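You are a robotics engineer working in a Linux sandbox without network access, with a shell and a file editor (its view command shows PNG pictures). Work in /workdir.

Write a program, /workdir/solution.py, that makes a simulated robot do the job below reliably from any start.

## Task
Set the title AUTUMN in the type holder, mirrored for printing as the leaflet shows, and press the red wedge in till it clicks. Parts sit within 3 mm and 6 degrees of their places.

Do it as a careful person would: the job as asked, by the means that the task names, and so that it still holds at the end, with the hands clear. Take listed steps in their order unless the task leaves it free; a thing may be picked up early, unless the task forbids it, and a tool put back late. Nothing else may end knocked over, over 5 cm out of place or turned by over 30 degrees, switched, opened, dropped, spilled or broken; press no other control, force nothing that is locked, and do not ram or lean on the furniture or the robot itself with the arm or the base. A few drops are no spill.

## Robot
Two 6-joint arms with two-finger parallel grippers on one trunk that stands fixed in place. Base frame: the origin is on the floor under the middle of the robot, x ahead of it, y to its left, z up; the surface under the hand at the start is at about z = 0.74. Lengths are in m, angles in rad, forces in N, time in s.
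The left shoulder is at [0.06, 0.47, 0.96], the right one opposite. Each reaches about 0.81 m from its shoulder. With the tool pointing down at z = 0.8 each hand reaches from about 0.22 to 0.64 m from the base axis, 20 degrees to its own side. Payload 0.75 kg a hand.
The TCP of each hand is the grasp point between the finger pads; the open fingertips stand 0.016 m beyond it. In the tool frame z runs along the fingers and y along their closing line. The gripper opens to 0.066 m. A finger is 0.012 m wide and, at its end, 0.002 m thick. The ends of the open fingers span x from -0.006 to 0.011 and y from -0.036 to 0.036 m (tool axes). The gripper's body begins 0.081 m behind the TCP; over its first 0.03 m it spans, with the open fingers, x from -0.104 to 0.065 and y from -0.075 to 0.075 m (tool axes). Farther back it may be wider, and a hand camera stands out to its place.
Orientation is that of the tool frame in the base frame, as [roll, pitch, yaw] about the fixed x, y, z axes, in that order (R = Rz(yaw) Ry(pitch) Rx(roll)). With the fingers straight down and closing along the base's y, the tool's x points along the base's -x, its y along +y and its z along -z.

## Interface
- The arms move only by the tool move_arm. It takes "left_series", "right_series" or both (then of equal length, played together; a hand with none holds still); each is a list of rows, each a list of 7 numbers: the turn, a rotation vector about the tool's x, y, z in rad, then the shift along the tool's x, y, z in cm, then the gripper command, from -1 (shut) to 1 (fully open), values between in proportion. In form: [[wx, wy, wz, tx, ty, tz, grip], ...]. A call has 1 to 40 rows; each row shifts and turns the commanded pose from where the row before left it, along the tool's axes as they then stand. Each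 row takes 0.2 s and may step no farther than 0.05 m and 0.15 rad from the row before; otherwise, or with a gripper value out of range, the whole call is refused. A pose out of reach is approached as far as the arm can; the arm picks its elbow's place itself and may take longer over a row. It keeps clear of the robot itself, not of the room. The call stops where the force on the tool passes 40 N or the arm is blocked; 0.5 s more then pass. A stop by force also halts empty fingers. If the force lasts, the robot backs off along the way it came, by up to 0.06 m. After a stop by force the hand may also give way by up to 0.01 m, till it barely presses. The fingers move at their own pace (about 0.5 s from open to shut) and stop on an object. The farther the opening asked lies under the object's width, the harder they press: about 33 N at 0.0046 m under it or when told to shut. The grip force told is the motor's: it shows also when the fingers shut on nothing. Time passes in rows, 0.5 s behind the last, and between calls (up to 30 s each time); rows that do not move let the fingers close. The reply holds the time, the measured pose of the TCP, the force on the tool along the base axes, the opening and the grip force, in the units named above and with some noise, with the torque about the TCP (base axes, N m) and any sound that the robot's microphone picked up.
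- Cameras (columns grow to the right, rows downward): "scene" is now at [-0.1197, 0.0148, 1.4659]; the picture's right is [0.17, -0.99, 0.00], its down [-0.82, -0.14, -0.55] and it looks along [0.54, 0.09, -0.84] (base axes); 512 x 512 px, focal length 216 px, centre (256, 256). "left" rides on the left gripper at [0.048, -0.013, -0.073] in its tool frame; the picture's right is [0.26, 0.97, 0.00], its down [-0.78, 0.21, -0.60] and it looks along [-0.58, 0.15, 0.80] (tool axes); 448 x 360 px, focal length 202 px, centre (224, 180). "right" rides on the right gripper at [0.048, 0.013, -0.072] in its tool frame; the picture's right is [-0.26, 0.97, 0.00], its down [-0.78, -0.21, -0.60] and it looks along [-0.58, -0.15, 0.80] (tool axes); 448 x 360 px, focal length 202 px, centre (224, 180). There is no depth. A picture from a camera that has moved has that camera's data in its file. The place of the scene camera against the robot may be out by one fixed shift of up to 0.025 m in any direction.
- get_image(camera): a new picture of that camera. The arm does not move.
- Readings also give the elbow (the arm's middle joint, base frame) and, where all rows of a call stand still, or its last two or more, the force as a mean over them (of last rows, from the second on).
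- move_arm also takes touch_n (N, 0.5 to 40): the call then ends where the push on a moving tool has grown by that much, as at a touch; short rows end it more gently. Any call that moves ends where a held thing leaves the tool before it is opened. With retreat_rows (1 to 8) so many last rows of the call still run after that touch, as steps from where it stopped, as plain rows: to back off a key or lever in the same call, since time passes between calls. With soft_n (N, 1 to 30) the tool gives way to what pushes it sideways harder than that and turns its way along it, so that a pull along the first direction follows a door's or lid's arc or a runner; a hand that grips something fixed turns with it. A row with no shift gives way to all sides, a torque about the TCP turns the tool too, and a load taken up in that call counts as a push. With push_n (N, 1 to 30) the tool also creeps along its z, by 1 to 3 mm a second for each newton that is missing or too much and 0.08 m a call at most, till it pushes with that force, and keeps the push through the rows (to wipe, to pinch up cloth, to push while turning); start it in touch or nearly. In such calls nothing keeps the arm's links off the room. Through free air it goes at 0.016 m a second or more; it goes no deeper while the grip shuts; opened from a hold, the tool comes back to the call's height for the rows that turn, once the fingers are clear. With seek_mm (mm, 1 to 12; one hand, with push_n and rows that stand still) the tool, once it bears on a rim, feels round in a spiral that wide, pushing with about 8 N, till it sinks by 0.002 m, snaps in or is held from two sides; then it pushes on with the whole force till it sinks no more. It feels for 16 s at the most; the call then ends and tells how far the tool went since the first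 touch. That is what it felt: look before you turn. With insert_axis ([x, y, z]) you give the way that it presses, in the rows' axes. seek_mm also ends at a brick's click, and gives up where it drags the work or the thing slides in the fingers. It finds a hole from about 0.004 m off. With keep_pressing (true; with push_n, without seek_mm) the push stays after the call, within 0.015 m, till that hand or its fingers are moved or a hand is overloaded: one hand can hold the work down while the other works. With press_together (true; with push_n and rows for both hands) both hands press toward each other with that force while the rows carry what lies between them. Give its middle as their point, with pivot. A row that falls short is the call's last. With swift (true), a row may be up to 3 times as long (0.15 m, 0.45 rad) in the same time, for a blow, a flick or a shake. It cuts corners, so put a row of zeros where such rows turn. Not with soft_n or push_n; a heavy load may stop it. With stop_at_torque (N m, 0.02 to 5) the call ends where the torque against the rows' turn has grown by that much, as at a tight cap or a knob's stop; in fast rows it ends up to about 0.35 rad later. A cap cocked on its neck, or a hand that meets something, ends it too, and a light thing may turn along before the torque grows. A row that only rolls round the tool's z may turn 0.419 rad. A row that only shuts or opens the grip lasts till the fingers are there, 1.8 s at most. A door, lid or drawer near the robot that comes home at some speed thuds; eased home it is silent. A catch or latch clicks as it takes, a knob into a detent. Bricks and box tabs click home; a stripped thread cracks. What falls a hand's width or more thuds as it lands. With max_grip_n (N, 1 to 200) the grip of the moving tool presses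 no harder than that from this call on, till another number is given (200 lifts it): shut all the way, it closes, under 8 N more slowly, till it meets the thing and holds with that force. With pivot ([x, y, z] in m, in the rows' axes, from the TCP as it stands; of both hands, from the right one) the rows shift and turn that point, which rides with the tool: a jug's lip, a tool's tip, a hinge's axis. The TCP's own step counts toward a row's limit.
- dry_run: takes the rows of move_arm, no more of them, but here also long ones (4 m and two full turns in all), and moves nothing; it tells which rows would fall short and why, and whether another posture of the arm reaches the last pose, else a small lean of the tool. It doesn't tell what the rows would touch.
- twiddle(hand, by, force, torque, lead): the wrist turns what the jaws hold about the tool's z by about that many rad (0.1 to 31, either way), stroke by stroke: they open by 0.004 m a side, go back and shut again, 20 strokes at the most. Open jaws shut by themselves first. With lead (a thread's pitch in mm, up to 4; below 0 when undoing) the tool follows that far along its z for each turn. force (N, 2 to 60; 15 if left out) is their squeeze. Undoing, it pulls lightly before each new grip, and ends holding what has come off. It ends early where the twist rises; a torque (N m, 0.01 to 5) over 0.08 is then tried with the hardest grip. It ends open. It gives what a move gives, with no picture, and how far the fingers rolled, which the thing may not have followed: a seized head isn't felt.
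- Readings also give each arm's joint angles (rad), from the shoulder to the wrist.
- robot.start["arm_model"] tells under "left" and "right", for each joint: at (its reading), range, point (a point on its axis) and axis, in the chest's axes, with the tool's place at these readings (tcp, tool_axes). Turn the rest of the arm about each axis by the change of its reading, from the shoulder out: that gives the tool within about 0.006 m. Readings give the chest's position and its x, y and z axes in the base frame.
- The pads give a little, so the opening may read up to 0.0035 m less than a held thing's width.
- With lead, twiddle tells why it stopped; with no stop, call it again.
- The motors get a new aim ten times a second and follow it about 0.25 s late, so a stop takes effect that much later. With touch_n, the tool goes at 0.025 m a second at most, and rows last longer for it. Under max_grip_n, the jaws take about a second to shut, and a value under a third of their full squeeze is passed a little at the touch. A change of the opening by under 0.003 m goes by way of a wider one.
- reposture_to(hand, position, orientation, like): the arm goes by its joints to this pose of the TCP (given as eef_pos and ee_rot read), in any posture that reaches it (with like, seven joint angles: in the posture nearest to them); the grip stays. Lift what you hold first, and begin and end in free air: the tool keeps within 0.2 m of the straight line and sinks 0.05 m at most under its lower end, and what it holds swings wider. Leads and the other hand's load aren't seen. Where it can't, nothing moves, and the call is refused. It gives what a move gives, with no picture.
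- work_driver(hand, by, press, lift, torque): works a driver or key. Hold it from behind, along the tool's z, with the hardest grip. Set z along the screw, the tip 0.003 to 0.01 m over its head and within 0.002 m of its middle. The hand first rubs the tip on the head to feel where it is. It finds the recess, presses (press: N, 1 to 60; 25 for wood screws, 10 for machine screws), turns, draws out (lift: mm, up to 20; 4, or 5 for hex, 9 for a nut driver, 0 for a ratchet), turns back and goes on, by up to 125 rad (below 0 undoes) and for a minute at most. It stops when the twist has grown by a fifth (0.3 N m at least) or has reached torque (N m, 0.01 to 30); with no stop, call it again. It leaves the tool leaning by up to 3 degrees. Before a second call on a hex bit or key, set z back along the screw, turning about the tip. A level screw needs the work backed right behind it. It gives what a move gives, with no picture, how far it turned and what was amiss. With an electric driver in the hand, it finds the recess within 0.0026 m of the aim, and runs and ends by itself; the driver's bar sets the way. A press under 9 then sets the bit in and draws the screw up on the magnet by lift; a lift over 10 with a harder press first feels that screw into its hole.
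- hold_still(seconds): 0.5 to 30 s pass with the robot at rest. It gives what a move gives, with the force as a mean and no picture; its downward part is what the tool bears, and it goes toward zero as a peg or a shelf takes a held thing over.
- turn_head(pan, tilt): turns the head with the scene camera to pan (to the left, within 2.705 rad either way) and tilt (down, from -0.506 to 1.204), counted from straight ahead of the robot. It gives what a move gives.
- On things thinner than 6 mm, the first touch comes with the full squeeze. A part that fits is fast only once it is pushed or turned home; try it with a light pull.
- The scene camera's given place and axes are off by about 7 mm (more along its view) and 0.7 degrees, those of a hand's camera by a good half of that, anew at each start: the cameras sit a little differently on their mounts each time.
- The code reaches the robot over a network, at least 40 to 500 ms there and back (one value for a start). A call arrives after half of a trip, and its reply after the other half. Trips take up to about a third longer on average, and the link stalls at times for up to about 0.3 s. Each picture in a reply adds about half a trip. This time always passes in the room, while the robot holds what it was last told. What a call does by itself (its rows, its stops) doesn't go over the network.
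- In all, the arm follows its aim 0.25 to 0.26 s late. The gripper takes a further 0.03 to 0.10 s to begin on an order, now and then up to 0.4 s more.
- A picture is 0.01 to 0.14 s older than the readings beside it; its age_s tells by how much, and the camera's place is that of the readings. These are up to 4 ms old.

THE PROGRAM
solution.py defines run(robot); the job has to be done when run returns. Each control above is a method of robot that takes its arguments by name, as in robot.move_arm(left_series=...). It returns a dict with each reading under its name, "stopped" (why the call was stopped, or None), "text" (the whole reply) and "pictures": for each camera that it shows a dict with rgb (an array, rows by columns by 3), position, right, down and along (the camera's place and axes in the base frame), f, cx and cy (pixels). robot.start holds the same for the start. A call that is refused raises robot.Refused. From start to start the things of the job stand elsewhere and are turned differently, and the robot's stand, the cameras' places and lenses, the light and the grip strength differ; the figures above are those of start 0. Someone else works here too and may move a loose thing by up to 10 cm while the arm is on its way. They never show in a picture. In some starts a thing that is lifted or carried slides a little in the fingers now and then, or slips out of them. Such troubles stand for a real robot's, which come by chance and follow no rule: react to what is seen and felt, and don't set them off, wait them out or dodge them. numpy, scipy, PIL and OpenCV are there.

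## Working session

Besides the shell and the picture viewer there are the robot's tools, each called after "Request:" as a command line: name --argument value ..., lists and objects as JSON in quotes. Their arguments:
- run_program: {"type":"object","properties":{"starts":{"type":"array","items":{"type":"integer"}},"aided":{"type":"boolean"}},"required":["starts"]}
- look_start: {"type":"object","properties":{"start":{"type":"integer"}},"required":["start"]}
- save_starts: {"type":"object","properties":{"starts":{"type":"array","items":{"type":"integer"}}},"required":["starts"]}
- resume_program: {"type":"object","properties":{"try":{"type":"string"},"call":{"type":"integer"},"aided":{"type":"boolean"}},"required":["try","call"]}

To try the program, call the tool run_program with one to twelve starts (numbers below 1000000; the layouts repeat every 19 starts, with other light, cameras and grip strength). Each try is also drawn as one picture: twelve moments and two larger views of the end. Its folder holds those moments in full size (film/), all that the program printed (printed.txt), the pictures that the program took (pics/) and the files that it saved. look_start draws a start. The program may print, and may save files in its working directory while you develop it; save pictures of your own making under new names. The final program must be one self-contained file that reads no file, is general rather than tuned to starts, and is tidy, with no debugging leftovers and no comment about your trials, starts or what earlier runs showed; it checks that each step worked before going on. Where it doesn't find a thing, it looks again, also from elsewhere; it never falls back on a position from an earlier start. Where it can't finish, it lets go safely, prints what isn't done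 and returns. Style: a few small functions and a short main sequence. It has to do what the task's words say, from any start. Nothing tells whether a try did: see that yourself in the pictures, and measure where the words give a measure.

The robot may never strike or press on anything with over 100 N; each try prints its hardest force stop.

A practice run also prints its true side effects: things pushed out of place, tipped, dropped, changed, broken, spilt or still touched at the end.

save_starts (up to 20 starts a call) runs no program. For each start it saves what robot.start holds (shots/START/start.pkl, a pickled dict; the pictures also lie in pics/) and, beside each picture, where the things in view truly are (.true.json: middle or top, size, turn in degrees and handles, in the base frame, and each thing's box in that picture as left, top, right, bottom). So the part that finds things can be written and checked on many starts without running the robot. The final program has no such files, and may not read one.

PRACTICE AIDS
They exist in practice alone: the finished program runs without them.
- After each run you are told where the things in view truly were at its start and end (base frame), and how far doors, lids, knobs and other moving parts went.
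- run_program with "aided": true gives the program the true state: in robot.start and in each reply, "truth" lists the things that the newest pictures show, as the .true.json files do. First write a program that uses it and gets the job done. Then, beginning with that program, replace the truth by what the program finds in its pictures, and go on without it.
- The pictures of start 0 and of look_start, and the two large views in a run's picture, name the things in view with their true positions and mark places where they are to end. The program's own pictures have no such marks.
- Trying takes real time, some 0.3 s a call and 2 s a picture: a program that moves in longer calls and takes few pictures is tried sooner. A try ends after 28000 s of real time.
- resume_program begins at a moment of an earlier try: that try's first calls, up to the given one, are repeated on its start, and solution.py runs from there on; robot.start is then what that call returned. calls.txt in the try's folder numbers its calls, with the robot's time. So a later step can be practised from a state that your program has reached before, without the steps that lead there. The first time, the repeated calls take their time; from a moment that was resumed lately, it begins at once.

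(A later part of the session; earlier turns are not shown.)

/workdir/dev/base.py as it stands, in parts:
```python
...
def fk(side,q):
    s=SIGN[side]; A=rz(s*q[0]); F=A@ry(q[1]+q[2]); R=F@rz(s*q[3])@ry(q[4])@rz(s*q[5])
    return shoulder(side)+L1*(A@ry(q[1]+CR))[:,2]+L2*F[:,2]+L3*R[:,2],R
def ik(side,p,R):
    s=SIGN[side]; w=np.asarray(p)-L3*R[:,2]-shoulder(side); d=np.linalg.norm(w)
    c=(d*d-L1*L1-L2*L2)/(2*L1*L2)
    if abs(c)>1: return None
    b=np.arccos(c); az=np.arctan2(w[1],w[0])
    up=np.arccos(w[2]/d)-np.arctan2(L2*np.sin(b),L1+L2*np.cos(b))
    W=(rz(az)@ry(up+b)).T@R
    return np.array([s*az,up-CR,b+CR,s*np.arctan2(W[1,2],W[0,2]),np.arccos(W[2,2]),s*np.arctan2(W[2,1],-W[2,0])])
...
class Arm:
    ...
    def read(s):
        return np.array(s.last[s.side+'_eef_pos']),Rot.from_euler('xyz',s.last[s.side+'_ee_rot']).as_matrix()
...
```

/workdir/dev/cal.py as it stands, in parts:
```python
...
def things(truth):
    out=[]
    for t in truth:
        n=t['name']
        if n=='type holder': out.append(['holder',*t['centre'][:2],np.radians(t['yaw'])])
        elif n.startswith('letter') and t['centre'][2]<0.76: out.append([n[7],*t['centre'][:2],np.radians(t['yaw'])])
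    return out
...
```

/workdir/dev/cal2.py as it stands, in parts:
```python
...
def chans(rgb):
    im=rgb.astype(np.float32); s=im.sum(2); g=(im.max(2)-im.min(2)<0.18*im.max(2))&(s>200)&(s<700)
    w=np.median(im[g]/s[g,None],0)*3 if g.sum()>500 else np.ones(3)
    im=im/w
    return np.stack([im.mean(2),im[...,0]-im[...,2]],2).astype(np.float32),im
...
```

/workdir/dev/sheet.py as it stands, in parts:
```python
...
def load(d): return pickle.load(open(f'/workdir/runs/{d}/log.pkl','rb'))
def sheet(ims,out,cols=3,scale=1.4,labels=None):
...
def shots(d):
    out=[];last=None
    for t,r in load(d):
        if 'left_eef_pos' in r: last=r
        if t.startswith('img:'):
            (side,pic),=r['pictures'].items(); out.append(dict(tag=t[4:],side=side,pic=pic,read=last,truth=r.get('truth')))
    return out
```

View /workdir/pics/a.png

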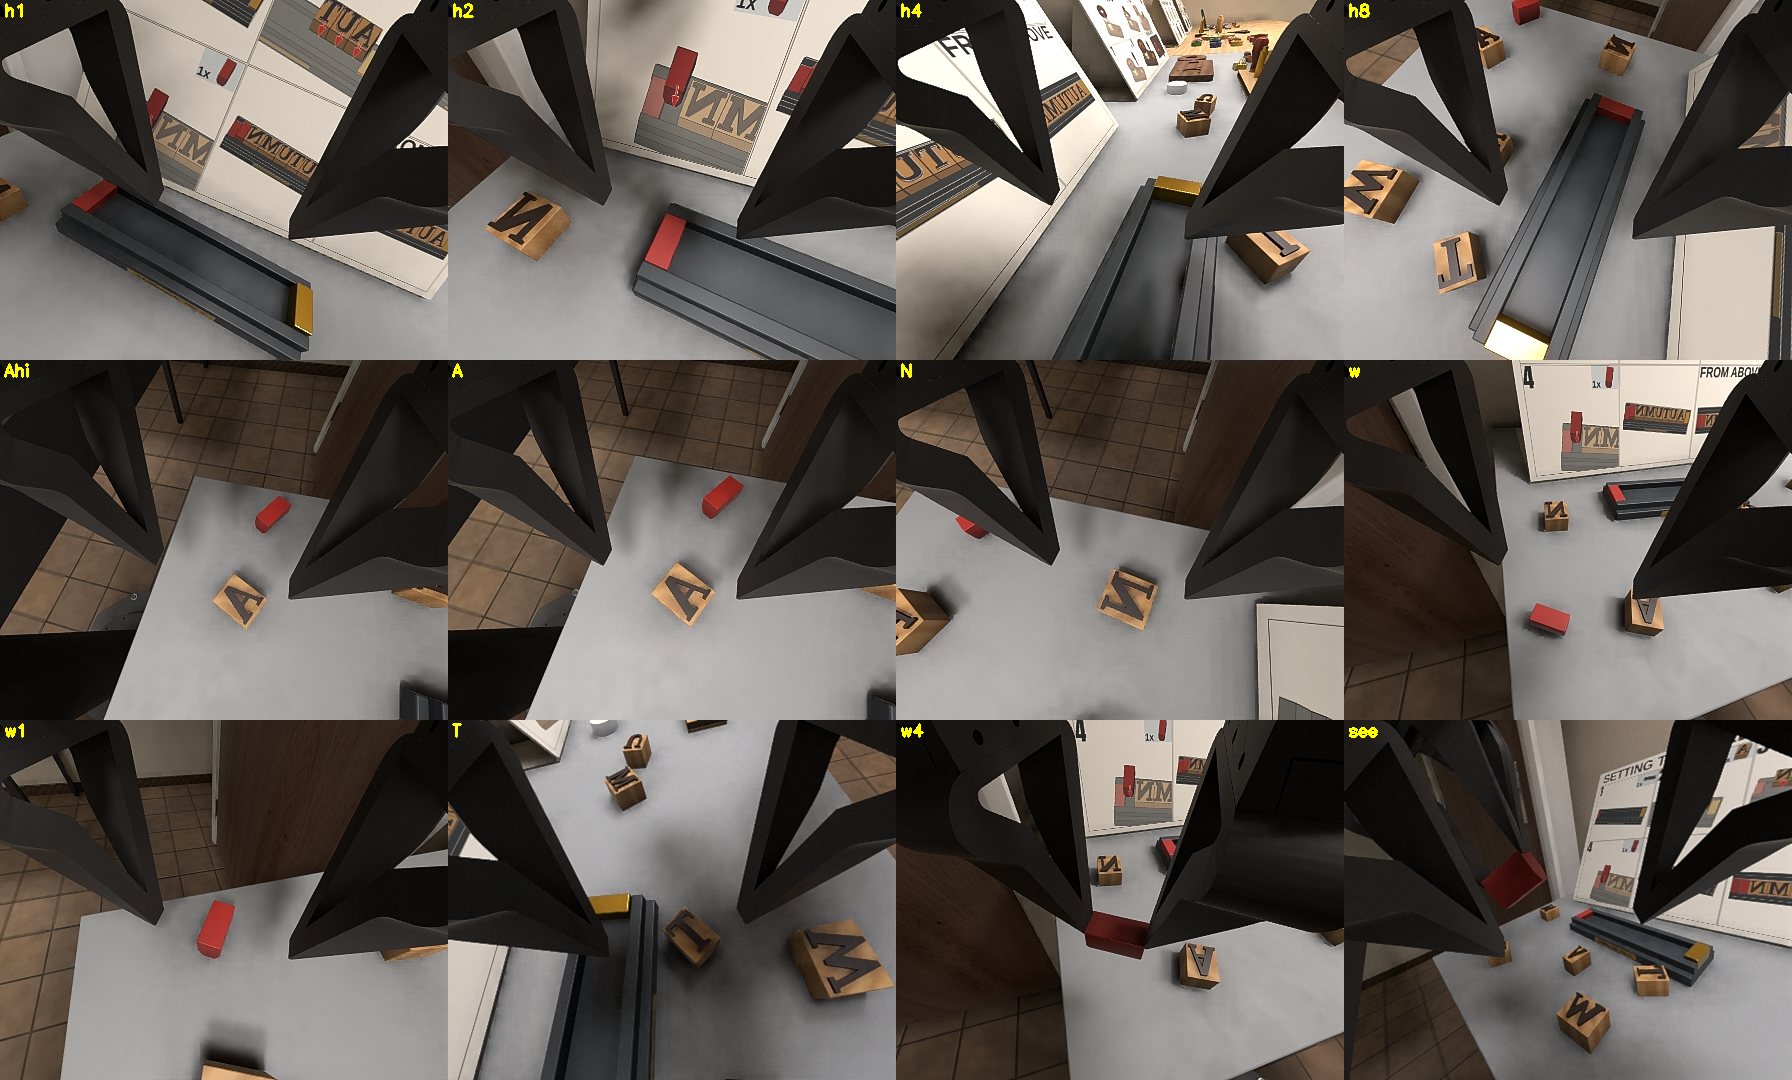

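```bash
cd /workdir/dev; cat > t1.py <<'E'
from cal2 import *
L=load('007_start50')
for t,r in L[:40]:
    if 'left_eef_pos' in r:
        side=r.get('cmd',['left'])[0]
        q=ik(side,np.array(r[side+'_eef_pos']),Rot.from_euler('xyz',r[side+'_ee_rot']).as_matrix())
        print(t,r[side+'_eef_pos'],r[side+'_ee_rot'],np.round(q*1000,1),np.round(np.delete(r[side+'_joint angles'],2)*1000))
print(L[3][1]['text'])
ims=[]
for run,k in (('004_start12',3),('008_start58',5),('008_start63',20),('008_start31',8),('008_start18',24),('006_start126',28)):
    s=shots(run)[k]; f,im=chans(s['pic']['rgb']); im=cv2.GaussianBlur(im,(0,0),0.6)
    R,G,B=im[...,0],im[...,1],im[...,2]
    w=np.clip((R-B)/(R+15)/0.6,0,1); r=np.clip((R-2*G+B)/(R+15)/0.8*.5+.5,0,1)
    ims+=[s['pic']['rgb'],cv2.applyColorMap((w*255).astype(np.uint8),cv2.COLORMAP_TURBO)[...,::-1],cv2.applyColorMap((r*255).astype(np.uint8),cv2.COLORMAP_TURBO)[...,::-1]]
sheet(ims[:9],'a.png',3,1.2);sheet(ims[9:],'b.png',3,1.2)
E
python t1.py
```

```text
start [0.3629, 0.2067, 0.9756] [3.131, -0.01, 3.14] [ 716.3  178.5 1625.    -1.5 1352.5  715. ] [ 716.  180. 1623.    0. 1354.  714.]
see [0.3596, -0.1632, 0.8942] [-2.62, 0.747, -1.632] [ 791.5   84.6 2373.1 3078.6  197.8 2699.5] [ 791.   86. 2372. 3075.  197. 2702.]
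show [0.3596, 0.122, 0.8414] [3.133, -0.004, -3.138] [ 861.1  519.1 1573.4   -2.9 1058.2  866.1] [ 862.  520. 1573.   -3. 1058.  866.]
show [0.3603, 0.1202, 0.8415] [3.141, 0.002, -1.578] [ 861.8  520.  1571.4   -1.  1052.1 2425.9] [ 862.  522. 1571.    0. 1051. 2424.]
park [0.2983, -0.2999, 0.9956] [3.14, -0.009, 3.135] [ 615.5 -189.3 1997.5    6.7 1339.8  620.5] [ 616. -187. 1995.    7. 1340.  620.]
base [0.4676, 0.0597, 0.8213] [3.134, -0.492, -1.57] [ 657.6  762.2 1287.3  525.7  853.8 1924.6] [ 658.  764. 1286.  525.  853. 1923.]
ax0 1 [0.4682, 0.0593, 0.8211] [3.137, -0.492, -1.571] [ 658.1  763.6 1285.3  524.2  851.6 1925.3] [ 658.  766. 1283.  525.  853. 1923.]
ax0 2 [0.4694, 0.0584, 0.8212] [3.138, -0.494, -1.571] [ 657.8  767.4 1278.2  524.9  853.  1925.8] [ 658.  768. 1278.  525.  853. 1923.]
ax0 3 [0.471, 0.0585, 0.8216] [3.138, -0.496, -1.569] [ 655.4  769.8 1272.7  526.1  855.1 1925.9] [ 654.  771. 1272.  525.  855. 1923.]
ax0 4 [0.4724, 0.0586, 0.822] [3.138, -0.496, -1.569] [ 653.7  772.6 1265.7  524.7  859.5 1926.8] [ 653.  775. 1264.  525.  859. 1923.]
ax0 6 [0.4742, 0.0587, 0.8215] [3.138, -0.497, -1.569] [ 651.1  777.9 1257.8  525.3  862.6 1925.2] [ 651.  780. 1255.  525.  864. 1925.]
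ax0 8 [0.476, 0.0582, 0.8213] [3.138, -0.496, -1.571] [ 649.9  784.7 1244.8  522.2  869.8 1926.7] [ 649.  785. 1244.  524.  869. 1925.]
ax0 10 [0.4781, 0.0578, 0.8216] [3.138, -0.496, -1.573] [ 647.8  791.3 1231.   520.   877.9 1927.3] [ 648.  792. 1230.  522.  876. 1925.]
ax0 9 [0.4782, 0.0579, 0.8215] [3.138, -0.496, -1.573] [ 647.6  791.5 1230.9  520.1  877.9 1927. ] [ 648.  792. 1230.  522.  876. 1925.]
ax0 8 [0.478, 0.0585, 0.8208] [3.138, -0.496, -1.573] [ 646.9  790.9 1234.7  521.6  875.4 1924.2] [ 648.  792. 1234.  522.  874. 1925.]
ax0 7 [0.4779, 0.0586, 0.8206] [3.138, -0.494, -1.571] [ 647.6  790.6 1235.2  518.7  874.7 1928.4] [ 648.  792. 1234.  522.  874. 1925.]
ax0 6 [0.4769, 0.0596, 0.8188] [3.136, -0.492, -1.569] [ 647.5  789.9 1242.7  519.5  870.5 1927. ] [ 648.  792. 1241.  522.  871. 1925.]
ax0 4 [0.4755, 0.0609, 0.8149] [3.135, -0.492, -1.564] [ 647.5  789.4 1258.2  525.4  856.3 1921.8] [ 648.  791. 1257.  527.  857. 1920.]
ax0 2 [0.4727, 0.0614, 0.8117] [3.129, -0.489, -1.562] [ 649.6  789.8 1268.4  528.2  851.9 1919.6] [ 649.  791. 1267.  529.  852. 1918.]
ax0 0 [0.4702, 0.0622, 0.8093] [3.126, -0.485, -1.56] [ 651.8  787.8 1280.2  528.   845.8 1919.9] [ 651.  789. 1278.  531.  846. 1916.]
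ax0 -2 [0.4674, 0.0622, 0.8075] [3.122, -0.484, -1.56] [ 654.4  786.  1290.1  531.7  841.7 1916.6] [ 654.  787. 1288.  532.  841. 1916.]
ax0 -4 [0.4656, 0.0629, 0.808] [3.122, -0.484, -1.56] [ 655.5  779.2 1301.7  533.7  837.2 1914.5] [ 656.  780. 1300.  534.  836. 1915.]
ax0 -6 [0.4635, 0.062, 0.8078] [3.124, -0.484, -1.56] [ 659.9  775.  1310.7  534.2  829.2 1916.2] [ 660.  777. 1309.  536.  831. 1915.]
ax0 -5 [0.4635, 0.0619, 0.808] [3.124, -0.484, -1.56] [ 660.   774.8 1310.2  533.8  829.7 1916.8] [ 660.  777. 1309.  536.  831. 1915.]
ax0 -4 [0.4637, 0.0619, 0.8083] [3.124, -0.485, -1.562] [ 659.3  775.1 1308.9  535.2  831.4 1913.8] [ 660.  777. 1309.  536.  831. 1913.]
ax0 -2 [0.4635, 0.0618, 0.8088] [3.122, -0.485, -1.562] [ 659.2  774.9 1307.4  535.3  834.8 1914.3] [ 660.  777. 1307.  536.  833. 1913.]
ax0 0 [0.4654, 0.0607, 0.8121] [3.128, -0.489, -1.566] [ 658.5  773.2 1299.6  534.1  838.1 1914.5] [ 658.  777. 1295.  534.  840. 1913.]
ax1 1 [0.4659, 0.0609, 0.8124] [3.128, -0.489, -1.566] [ 657.6  773.5 1297.8  533.7  839.8 1914.6] [ 658.  775. 1295.  534.  840. 1915.]
ax1 2 [0.4676, 0.062, 0.8127] [3.129, -0.489, -1.566] [ 654.2  774.6 1294.4  532.9  842.3 1912.9] [ 654.  775. 1295.  534.  840. 1911.]
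ax1 3 [0.4681, 0.0625, 0.8129] [3.133, -0.49, -1.569] [ 653.2  773.1 1297.   533.6  839.1 1908.5] [ 653.  775. 1295.  536.  840. 1906.]
ax1 4 [0.4685, 0.0633, 0.8129] [3.133, -0.49, -1.569] [ 651.5  772.5 1298.1  534.2  839.4 1906.4] [ 651.  775. 1295.  536.  840. 1906.]
ax1 6 [0.468, 0.0651, 0.8116] [3.129, -0.489, -1.569] [ 648.6  772.3 1303.2  537.5  840.6 1899.9] [ 649.  773. 1302.  538.  840. 1901.]
ax1 8 [0.4674, 0.067, 0.8099] [3.126, -0.487, -1.567] [ 646.4  771.5 1310.5  539.2  838.6 1896.1] [ 646.  773. 1307.  539.  840. 1894.]
ax1 10 [0.4669, 0.0696, 0.8079] [3.122, -0.485, -1.567] [ 642.6  771.3 1317.9  542.4  838.5 1887.8] [ 642.  773. 1316.  543.  838. 1887.]
ax1 9 [0.4669, 0.0696, 0.8082] [3.122, -0.485, -1.567] [ 642.6  770.8 1317.8  542.1  839.1 1888.2] [ 642.  771. 1318.  543.  838. 1887.]
ax1 8 [0.4671, 0.0696, 0.8086] [3.122, -0.485, -1.566] [ 642.4  770.3 1317.2  541.5  839.6 1889.9] [ 642.  771. 1318.  543.  838. 1887.]
ax1 7 [0.4673, 0.0695, 0.8089] [3.122, -0.487, -1.564] [ 642.   769.6 1318.1  543.8  838.1 1889.6] [ 642.  771. 1318.  543.  838. 1888.]
taken
```

View /workdir/pics/a.png

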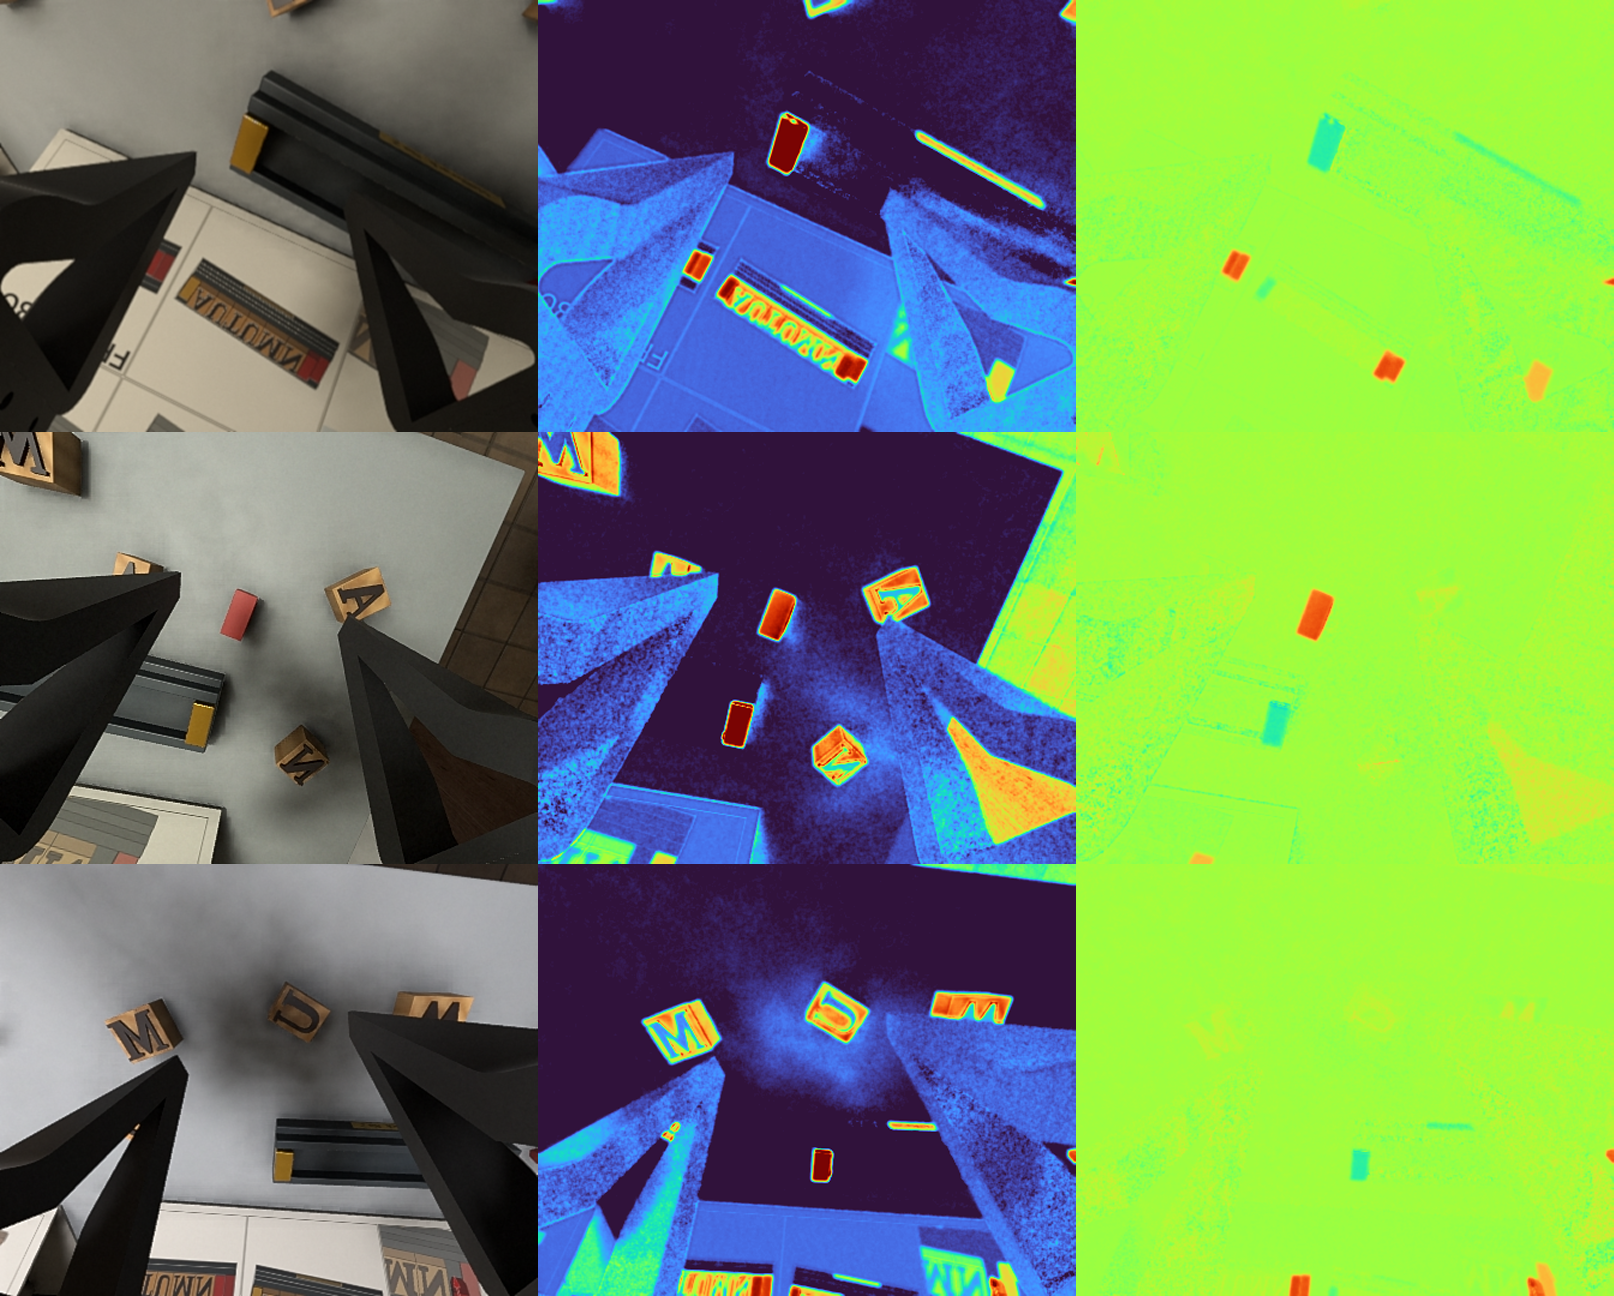

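View /workdir/pics/b.png

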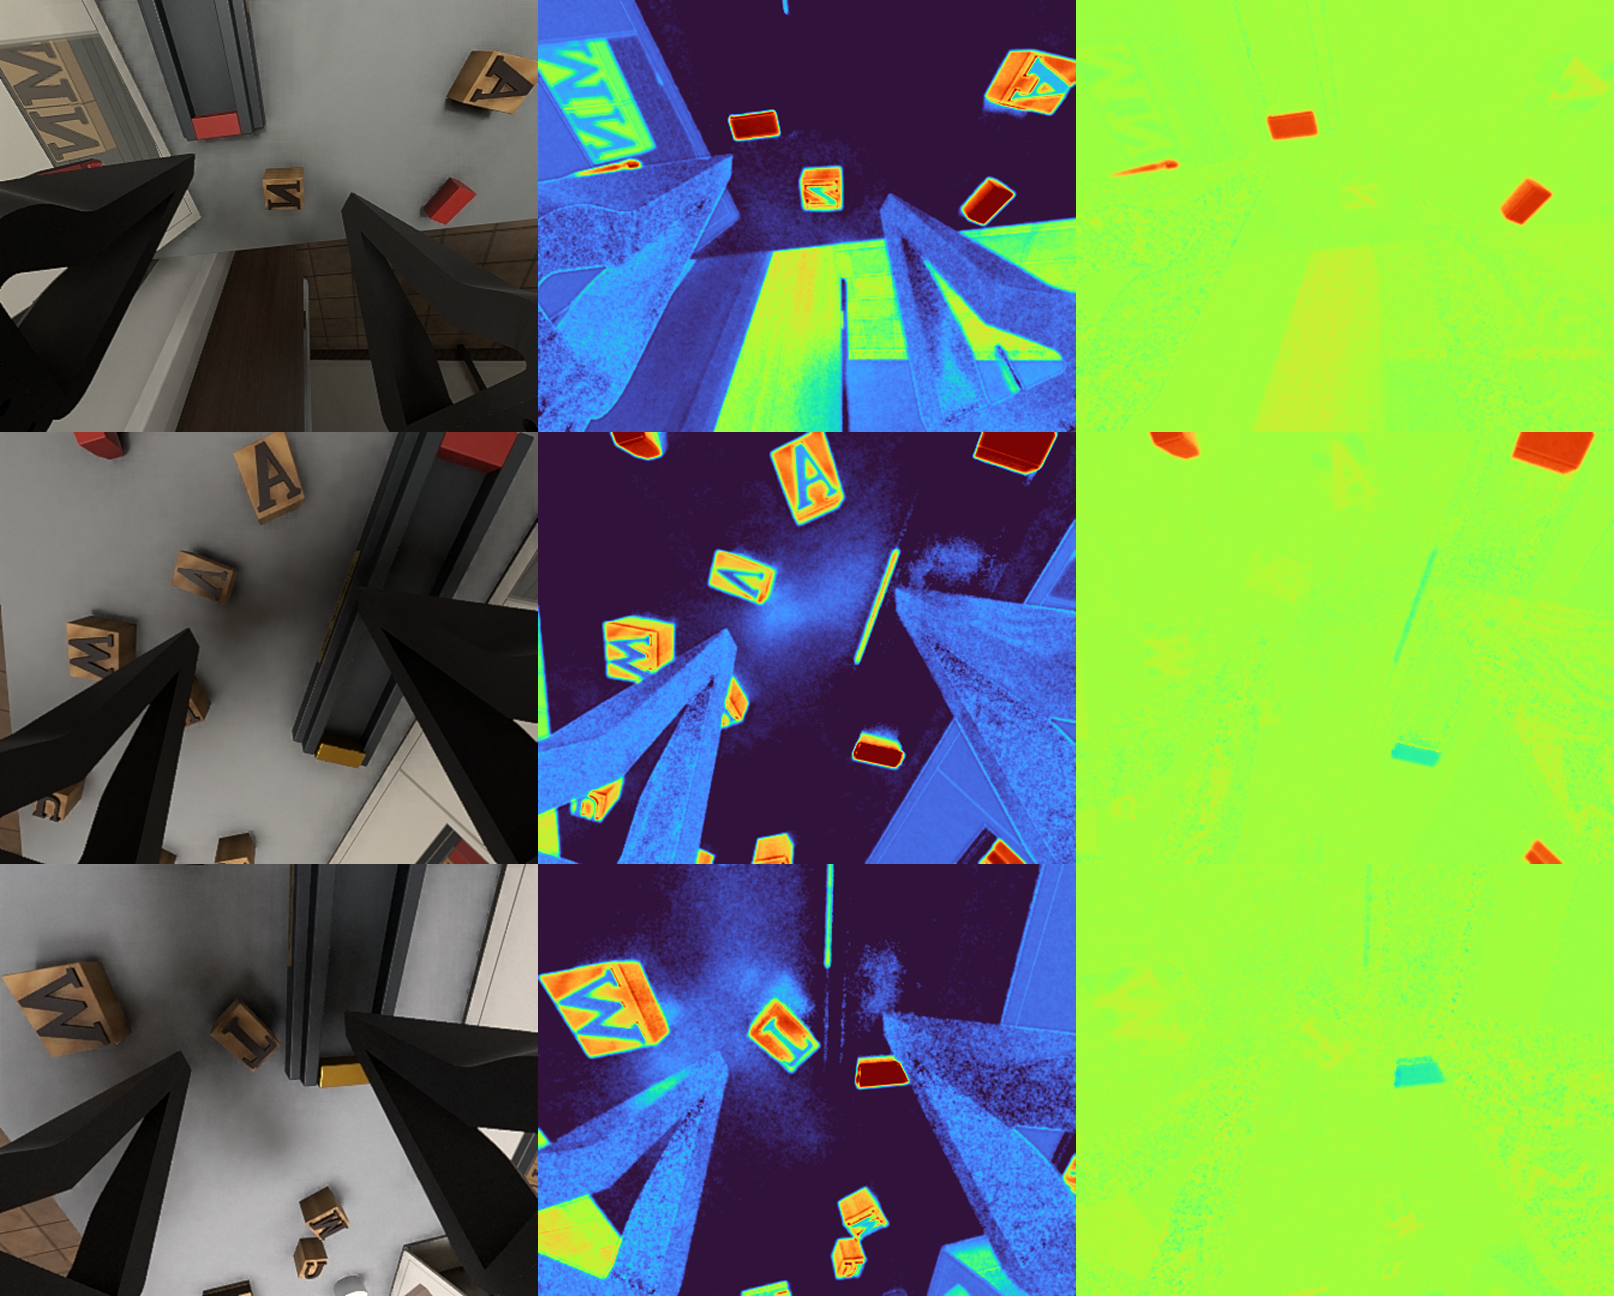

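```bash
mkdir -p /workdir/src; cd /workdir/src; rm -f ../dev/c126.pkl
cat > p1_geometry.py <<'E'
"""Sets the title AUTUMN, mirrored, in the type holder and presses the wedge in till it clicks.

The hand cameras measure every thing by its edges, and one Kalman filter keeps the things' poses
together with the errors of the arms' readings. Poses are 4 x 4 matrices, in metres and radians.
"""
import itertools
from collections import namedtuple

import cv2
import numpy as np
from numpy.linalg import inv, norm
from scipy.spatial.transform import Rotation

MM, DEG = 1e-3, np.pi / 180
TABLE = 0.74
TITLE = "AUTUMN"


# ---------------------------------------------------------------- geometry

def pose(shift=(0, 0, 0), turn=(0, 0, 0)):
    T = np.eye(4)
    T[:3, :3], T[:3, 3] = cv2.Rodrigues(np.array(turn, float))[0], shift
    return T


def roll(angle):
    return pose(turn=(angle, 0, 0))


def pitch(angle):
    return pose(turn=(0, angle, 0))


def yaw(angle):
    return pose(turn=(0, 0, angle))


def gap(A, B):
    """Shift and turn that lead from pose A to pose B, in A's axes."""
    D = inv(A) @ B
    return np.r_[D[:3, 3], cv2.Rodrigues(D[:3, :3])[0].ravel()]


def apply(T, points):
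    return np.asarray(points) @ T[:3, :3].T + T[:3, 3]


def grid(*axes):
    return np.stack(np.meshgrid(*axes, indexing="ij"), -1).reshape(-1, len(axes)).astype(float)


def spread(mm, deg):
    """Standard deviations of a pose, from millimetres and degrees."""
    return np.r_[np.ones(3) * mm * MM, np.ones(3) * deg * DEG]


# ---------------------------------------------------------------- the arms' kinematics

SIGN = {"left": -1, "right": 1}
UPPER_ARM, FOREARM, HAND, CRANK = 0.30594, 0.3, 0.1998, 0.1974


def shoulder(side):
    return np.array([0.06, -0.47 * SIGN[side], 0.96])


def forward(side, q):
    s = SIGN[side]
    elbow = pose(shoulder(side), (0, 0, s * q[0])) @ pitch(q[1] + CRANK) @ pose((0, 0, UPPER_ARM), (0, q[2] - CRANK, 0))
    return elbow @ pose((0, 0, FOREARM), (0, 0, s * q[3])) @ pitch(q[4]) @ pose((0, 0, HAND), (0, 0, s * q[5]))


def inverse(side, T):
    """Joint angles for a tool pose; the elbow comes out straight where the pose is too far."""
    s, wrist = SIGN[side], T[:3, 3] - HAND * T[:3, 2] - shoulder(side)
    bend = np.arccos(np.clip((wrist @ wrist - UPPER_ARM ** 2 - FOREARM ** 2) / (2 * UPPER_ARM * FOREARM), -1, 1))
    swing = np.arctan2(wrist[1], wrist[0])
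    lift = np.arccos(wrist[2] / norm(wrist)) - np.arctan2(FOREARM * np.sin(bend), UPPER_ARM + FOREARM * np.cos(bend))
    W = (yaw(swing) @ pitch(lift + bend)).T @ T
    return np.array([s * swing, lift - CRANK, bend + CRANK, s * np.arctan2(W[1, 2], W[0, 2]),
                     np.arccos(np.clip(W[2, 2], -1, 1)), s * np.arctan2(W[2, 1], -W[2, 0])])


E
cat > p2_shapes.py <<'E'
# ---------------------------------------------------------------- shapes (given in mm)

WIDTH = dict(A=25, U=23, T=21, M=31, N=27, W=35, V=19, wedge=14)
DEPTH, BODY, TYPE_HIGH = 30, 21, 23
FLOOR, RAIL_TOP, RAIL_IN, RAIL_OUT, STOP, END = 13, 22, 16, 23.3, 84, 97
WEDGE_PROFILE = [-3.5, 0, 3.5, 0, 7, 8, 7, 19.5, -7, 19.5, -7, 8]
GLYPHS = dict(
    A=[[-2, 12.6, 1.8, 12.6, 9.6, -10.5, 11.4, -10.7, 11.4, -12.5, 4.6, -12.5, 4.6, -10.7, 6.9, -10.3, 5, -4.2, -2.2, -4.2,
        -3.9, -10.3, -1.4, -10.7, -1.4, -12.5, -10.6, -12.5, -10.6, -10.7, -8.7, -10.2], [1.3, 7.2, -1.2, -1.9, 4.1, -1.9]],
    U=[[-10, 12.5, -3, 12.5, -3, 10.6, -5.2, 10.2, -5.2, -5, -3.8, -8, -1, -9.2, 2, -8, 3.3, -5, 3.3, 10.2, 0.6, 10.6, 0.6, 12.5,
        10.3, 12.5, 10.3, 10.6, 8.4, 10.2, 8.4, -5, 6.5, -9.7, 3.5, -11.9, 0, -12.5, -3.5, -11.7, -6, -9.3, -7.5, -5, -7.5, 10.2, -10, 10.6]],
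    T=[[-9.2, 12.5, 9.2, 12.5, 9.2, 5.2, 7.4, 5.2, 6.6, 9.7, 2.4, 9.7, 2.4, -10.1, 5.3, -10.6, 5.3, -12.5, -5.3, -12.5, -5.3, -10.6,
        -2.4, -10.1, -2.4, 9.7, -6.6, 9.7, -7.4, 5.2, -9.2, 5.2]],
    M=[[-14.2, 12.5, -6, 12.5, 0.2, -2.5, 5.7, 12.5, 14, 12.5, 14, 10.6, 11.2, 10, 11.2, -10, 14, -10.6, 14, -12.5, 6, -12.5, 6, -10.6,
        8.8, -10, 8.8, 6, 2, -12.5, 0.3, -12.5, -6.4, 5.8, -6.4, -10, -3.5, -10.6, -3.5, -12.5, -14.2, -12.5, -14.2, -10.6, -11.7, -10,
        -11.7, 10, -14.2, 10.6]],
    N=[[-12, 12.5, -3.5, 12.5, -3.5, 10.6, -6.3, 10, -6.3, -1.7, 4.5, 12.5, 12.2, 12.5, 12.2, 10.6, 9.1, 10, 9.1, -10, 12.2, -10.6,
        12.2, -12.5, 3.7, -12.5, 3.7, -10.6, 6.4, -10, 6.3, 6.2, -6.3, -12.5, -8.9, -12.5, -8.9, 10, -12, 10.6]],
    W=[[-16.1, 12.5, -8.4, 12.5, -8.4, 10.6, -11.2, 10, -7.9, -2, -2.9, 10.4, -0.6, 10.4, 4.7, -2, 8.8, 10, 6.2, 10.6, 6.2, 12.5,
        16.1, 12.5, 16.1, 10.6, 14.2, 10, 7.2, -12.5, 4.8, -12.5, -0.4, 1.8, -5.4, -12.5, -7.8, -12.5, -14, 10, -16.1, 10.6]],
    V=[[-8, 12.5, -3.4, 12.5, -3.4, 10.6, -4.5, 10, -1.2, -3, 2.5, 10, 1.2, 10.6, 1.2, 12.5, 8, 12.5, 8, 10.6, 6.8, 10, 0.9, -12.5,
        -0.9, -12.5, -6.7, 10, -8, 10.6]])

# Mixes of red, green and blue that are greater inside an outline than outside; GREY: either way.
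WARM, RED, INK, DARK, GREY = (0.7, 0, -0.7), (0.4, -0.8, 0.4), (-0.7, 0, 0.7), (-0.4, -0.4, -0.4), (0, 0, 0)

# edges: per short piece its two ends, the normals of its two faces and its tint. solids: boxes that hide things.
Shape = namedtuple("Shape", "edges solids corners glyph")


def edge(a, b, normal, other_normal, tint, length=4):
    ends = np.linspace(a, b, int(np.ceil(norm(np.subtract(b, a)) / length)) + 1) * MM
    return [(p, q, normal, other_normal, tint) for p, q in zip(ends, ends[1:])]


def prism(outline, low, high, tint, length=4):
    """Edge pieces of an upright prism whose outline runs clockwise."""
    points, pieces = np.reshape(outline, (-1, 2)).astype(float), []
    normals = [np.array([a[1] - b[1], b[0] - a[0], 0]) / norm(b - a) for a, b in zip(points, np.roll(points, -1, 0))]
    for i, (a, b) in enumerate(zip(points, np.roll(points, -1, 0))):
        if norm(b - a) > 2:
            pieces += edge([*a, high], [*b, high], normals[i], (0, 0, 1), tint, length)
            pieces += edge([*a, low], [*b, low], normals[i], (0, 0, -1), tint, length)
        if high - low > 5:
            pieces += edge([*a, low], [*a, high], normals[i], normals[i - 1], tint, length)
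    return pieces


def box(x, y, z, tint, length=4):
    return prism([x[0], y[0], x[0], y[1], x[1], y[1], x[1], y[0]], *z, tint, length)


def block_shape(letter):
    body = ((-WIDTH[letter] / 2, WIDTH[letter] / 2), (-DEPTH / 2, DEPTH / 2), (0, BODY))
    edges = box(*body, WARM) + [piece for line in GLYPHS[letter] for piece in prism(line, BODY, TYPE_HIGH, INK)]
    glyph = [[np.c_[np.reshape(line, (-1, 2)), np.full(len(line) // 2, z)] * MM for line in GLYPHS[letter]] for z in (BODY, TYPE_HIGH)]
    return Shape(np.array(edges), np.array([body]) * MM, grid(*body) * MM, glyph)


def wedge_shape():
    profile = np.reshape(WEDGE_PROFILE, (-1, 2))[::-1]
    edges = np.array(prism(profile, -14.5, 14.5, RED))
    edges[:, :4] = apply(roll(np.pi / 2), edges[:, :4])
    corners = np.array([(x, y, z) for x, z in profile for y in (-14.5, 14.5)])
    return Shape(edges, np.array([((-7, 7), (-14.5, 14.5), (0, 19.5))]) * MM, corners * MM, [])


def holder_shape():
    parts = [((-END, END), (-30, 30), (0, FLOOR), GREY), ((STOP, END), (-RAIL_IN, RAIL_IN), (FLOOR, 26.5), WARM),
             ((-END, END), (RAIL_IN, RAIL_OUT), (FLOOR, RAIL_TOP), GREY), ((-END, -STOP), (-RAIL_IN, RAIL_IN), (FLOOR, RAIL_TOP), RED),
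             ((-END, END), (-RAIL_OUT, -RAIL_IN), (FLOOR, RAIL_TOP), GREY)]
    edges = np.array([piece for part in parts for piece in box(*part, 8 if part[3] is GREY else 4)])
    off_table = edges[:, :2, 2].max(1) > 0
    return Shape(edges[off_table], np.array([part[:3] for part in parts]) * MM, grid((-END, END), (-30, 30), (0, 27)) * MM, [])


FINGER_BACK, FINGER_FRONT = ((-2.9, 0.1, 15), (-18.9, 4.5, -30)), ((7, 3.2, 15), (12.7, 14.3, -12))


def finger_points(points, opening, sign):
    """Points of one finger, given outward from its pad, in the tool's frame (mm)."""
    return (np.array(points, float) + (0, opening / MM / 2, 0)) * (1, sign, 1)


def fingers_shape(opening):
    """The lines where the fingers stand out against the table, as the hand's camera sees them."""
    edges = []
    for s in (-1, 1):
        for line, outward in ((FINGER_BACK, (0, -s, 0)), (FINGER_FRONT, (0, 0.3 * s, 1)), (((-1.4, 0, 16), (5.5, 0, 16)), (0, -s, 1))):
            edges += edge(*finger_points(line, opening, s), outward, (0, 0, 0), DARK)
    return Shape(np.array(edges), [], None, [])


SHAPES = {**{letter: block_shape(letter) for letter in GLYPHS}, "wedge": wedge_shape(), "holder": holder_shape()}


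E
cat > p3_vision.py <<'E'
# ---------------------------------------------------------------- measuring in one picture

Fit = namedtuple("Fit", "pose rows misses matched count")


class View:
    """A hand camera's picture, balanced to grey, with its colour classes. Poses here are in the camera's frame."""

    def __init__(self, picture):
        rgb = picture["rgb"].astype(np.float32)
        pixels = rgb.reshape(-1, 3)[::7] + 1
        pale = pixels[np.ptp(pixels, axis=1) < 0.25 * pixels.max(1)]
        pale = pale[pale.sum(1) >= 0.6 * np.percentile(pale.sum(1), 95)]
        self.rgb = rgb / np.median(pale / pale.mean(1, keepdims=True), axis=0) * (160 / np.median(pale))
        self.rgb = self.rgb.astype(np.float32)
        self.focal, self.centre = picture["f"], np.array([picture["cx"], picture["cy"]]) - 0.5
        r, g, b = cv2.GaussianBlur(self.rgb, (0, 0), 0.6).transpose(2, 0, 1)
        self.warmth, self.redness = (r - b) / (r + 15), (r - 2 * g + b) / (r + 15)
        self.free = np.ones(rgb.shape[:2], np.uint8)

    def project(self, points):
        return points[..., :2] / np.maximum(points[..., 2:], 0.01) * self.focal + self.centre

    def sample(self, image, pixels):
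        """Values of an image at these pixels, zero outside it."""
        u, v = np.round(pixels).astype(int).T
        inside = (u > 2) & (v > 2) & (u < image.shape[1] - 3) & (v < image.shape[0] - 3)
        return image[v * inside, u * inside] * inside

    def cover(self, points, margin):
        """Rules out the pixels behind the hull of these points."""
        hull = cv2.convexHull(np.round(self.project(points)).astype(np.int32))
        cv2.fillConvexPoly(self.free, hull, 0)
        cv2.polylines(self.free, [hull], True, 0, 2 * margin + 1)


def hidden(points, blockers):
    """Which points lie behind one of the (shape, pose) pairs."""
    behind = np.zeros(len(points), bool)
    for shape, T in blockers:
        eye, local = inv(T)[:3, 3], apply(inv(T), points)
        for solid in shape.solids:
            passes = (solid + (0.1 * MM, -0.1 * MM) - local[..., None]) / (eye - local + 1e-12)[..., None]
            behind |= np.maximum(passes.min(2).max(1), 0) < np.minimum(passes.max(2).min(1), 1)
    return behind


def visible_edges(view, shape, T, blockers, masked):
    """The edge pieces that should show, and whether each lies on an outline or is a crease."""
    edges = shape.edges
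    middle = edges[:, :2].mean(1)
    front = np.einsum("nfk,nk->nf", edges[:, 2:4], inv(T)[:3, 3] - middle) > 0
    outline = (front[:, 0] != front[:, 1]) | ~edges[:, 3].any(1)
    keep = outline | (front.all(1) & (edges[:, 4, 0] >= 0))
    ends = apply(T, edges[:, :2])
    pixels = view.project(ends)
    keep &= (ends[..., 2].min(1) > 0.025) & (norm(pixels[:, 0] - pixels[:, 1], axis=1) > 1.2)
    keep &= view.sample(view.free if masked else np.ones_like(view.free), pixels.mean(1)) > 0
    keep[keep] = ~hidden(ends[keep].reshape(-1, 3), blockers + [(shape, T)]).reshape(-1, 2).any(1)
    return edges[keep], outline[keep]


def find_edges(view, edges, outline, T, radius):
    """Looks across each piece for its step in colour: gives normals, the steps' places along them, and weights."""
    ends = view.project(apply(T, edges[:, :2]))
    along, middle = ends[:, 1] - ends[:, 0], ends.mean(1)
    normal = along[:, ::-1] * (1, -1) / norm(along, axis=1, keepdims=True)
    outside = view.project(apply(T, edges[:, :2].mean(1) + MM * edges[:, 2:4].sum(1))) - middle
    normal *= np.where((outside * normal).sum(1, keepdims=True) < 0, -1, 1)
    offsets = np.arange(-2 * radius - 3, 2 * radius + 4) / 2
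    xy = middle[:, None, None] + normal[:, None, None] * offsets[:, None, None] + along[:, None, None] * np.linspace(-0.35, 0.35, 4)[:, None]
    strip = cv2.remap(view.rgb, xy.reshape(len(edges), -1, 2).astype(np.float32), None, cv2.INTER_CUBIC, borderMode=cv2.BORDER_REPLICATE)
    profile = strip.reshape(len(edges), len(offsets), -1, 3).mean(2)
    fall = profile[:, :-2] - profile[:, 2:]
    signed = outline & edges[:, 4].any(1)
    step = np.where(signed[:, None], np.einsum("nok,nk->no", fall, edges[:, 4]), np.abs(fall.mean(2)))
    before, here, after = step[:, :-2], step[:, 1:-1], step[:, 2:]
    merit = np.minimum(here, 25) * (here >= before) * (here > after) * np.exp(-(offsets[2:-2] / radius) ** 2)
    best = np.arange(len(edges)), merit.argmax(1)
    offset = offsets[2:-2][best[1]] + 0.25 * (before - after)[best] / np.minimum((before - 2 * here + after)[best], -1e-6)
    weight = np.minimum(here[best] / 12, 1) * (merit[best] > 2) * np.where(outline | ~edges[:, 4].any(1), 1, 0.4)
    return normal, (middle * normal).sum(1) + np.where(weight > 0, offset, 0), weight


def fit_edges(view, shape, guess, doubt, blockers, radii, masked=True):
    """Moves a shape from a guess (with that covariance) onto its edges in the picture."""
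    T, stiffness = guess, inv(doubt)
    edges, outline = visible_edges(view, shape, T, blockers, masked)
    for n, radius in enumerate(radii):
        if n == len(radii) - 2:
            edges, outline = visible_edges(view, shape, T, blockers, masked)
        if len(edges) < 8:
            return Fit(guess, None, None, 0, 0)
        normal, place, weight = find_edges(view, edges, outline, T, radius)
        middle = edges[:, :2].mean(1)
        for scale in (radius / 2, radius / 3, radius / 4):
            points = apply(T, middle)
            miss = place - (view.project(points) * normal).sum(1)
            pull = np.c_[normal, -(normal * points[:, :2]).sum(1) / points[:, 2]] * view.focal / points[:, 2:] @ T[:3, :3]
            trust = weight / np.sqrt(1 + (miss / scale) ** 2) / (0.3 + scale)
            rows, misses = np.c_[pull, np.cross(middle, pull)] * trust[:, None], miss * trust
            change = np.linalg.solve(rows.T @ rows + stiffness, rows.T @ misses - stiffness @ gap(guess, T))
            T = T @ pose(change[:3], change[3:])
    Q, R = np.linalg.qr(rows)
    sharp = outline | ~edges[:, 4].any(1)
    matched = ((weight > 0) & (np.abs(miss) < 0.9))[sharp]
    return Fit(T, R, Q.T @ (misses - rows @ change), matched.mean() if sharp.any() else 0, sharp.sum())


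def evidence(view, kind):
    """From +1 where a pixel has the colour of this kind of part to -1 where it hasn't."""
    if kind == "wedge":
        return np.clip((view.redness - 0.3) / 0.15, -1, 1)
    return np.clip(np.minimum((view.warmth - 0.31) / 0.14, (0.3 - view.redness) / 0.1), -1, 1)


def sketch(view, shape, T, corner, size):
    """The share of each pixel of a square window that shows the part's own colour."""
    def pixels(points):
        return np.round(((view.project(apply(T, points)) - corner) * 3 + 1) * 16).astype(np.int32)

    canvas = np.zeros((3 * size, 3 * size), np.uint8)
    cv2.fillConvexPoly(canvas, cv2.convexHull(pixels(shape.corners)), 255, shift=4)
    if inv(T)[2, 3] > BODY * MM:
        for layer in shape.glyph:
            cv2.fillPoly(canvas, [pixels(line) for line in layer], 0, shift=4)
    return cv2.resize(canvas, (size, size), interpolation=cv2.INTER_AREA).astype(np.float32) / 255


def match_sketches(view, guesses, usable):
    """Slides each (kind, pose) guess over one spot of the picture: gives (gain, kind, pose), the best first."""
    kind, T = guesses[0]
    centre = apply(T, SHAPES[kind].corners.mean(0))
    scale = view.focal * norm(centre) / centre[2] ** 2
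    half, play = min(int(0.027 * scale), 90), min(int(0.011 * scale), 30)
    corner = np.round(view.project(centre)).astype(int) - half
    window = (2 * (half + play),) * 2
    shift = np.float32([[1, 0, play - corner[0]], [0, 1, play - corner[1]]])
    seen, weight = (cv2.warpAffine(image.astype(np.float32), shift, window) for image in (evidence(view, kind), usable))
    found = []
    for kind, T in guesses:
        drawn = sketch(view, SHAPES[kind], T, corner, 2 * half)
        _, gain, _, best = cv2.minMaxLoc(cv2.matchTemplate(seen * weight, drawn, cv2.TM_CCORR))
        under = weight[best[1]:best[1] + 2 * half, best[0]:best[0] + 2 * half]
        gain += (under * drawn * (1 - drawn)).sum()
        found.append((gain, kind, pose(np.r_[np.subtract(best, play) * centre[2] / view.focal, 0]) @ T))
    return sorted(found, key=lambda entry: -entry[0])


def blobs(mask, smallest=25):
    """Middles and areas of the patches of a mask."""
    mask = cv2.morphologyEx(mask.astype(np.uint8), cv2.MORPH_CLOSE, np.ones((3, 3)))
    _, _, stats, middles = cv2.connectedComponentsWithStats(mask)
    return [(middle, area) for middle, area in zip(middles[1:], stats[1:, 4]) if area >= smallest]


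E
python - <<'E'
import numpy as np
src=open('/workdir/src/p1_geometry.py').read()+open('/workdir/src/p2_shapes.py').read()
exec(src)
for k,v in GLYPHS.items():
    for l in v:
        p=np.reshape(l,(-1,2)); print(k,(p[:,0]*np.roll(p[:,1],-1)-p[:,1]*np.roll(p[:,0],-1)).sum()/2,end='; ')
print({k:len(s.edges) for k,s in SHAPES.items()})
q=np.array([.6,.7,1.2,.5,.8,1.9]); print(inverse('left',forward('left',q)))
import sys; sys.path.insert(0,'/workdir/dev'); import base; print(base.fk('left',q)); print(forward('left',q))
E
```

```text
A -231.11499999999998; A 24.115; U -212.99; T -190.35000000000002; M -396.405; N -287.01; W -351.03000000000003; V -153.655; {'A': 154, 'U': 152, 'T': 144, 'M': 196, 'N': 172, 'W': 186, 'V': 124, 'wedge': 84, 'holder': 422}
[0.6 0.7 1.2 0.5 0.8 1.9]
(array([0.528 , 0.0665, 0.8898]), array([[-0.053 , -0.9819,  0.182 ],
       [-0.8391, -0.055 , -0.5412],
       [ 0.5414, -0.1814, -0.821 ]]))
[[-0.053  -0.9819  0.182   0.528 ]
 [-0.8391 -0.055  -0.5412  0.0665]
 [ 0.5414 -0.1814 -0.821   0.8898]
 [ 0.      0.      0.      1.    ]]
```

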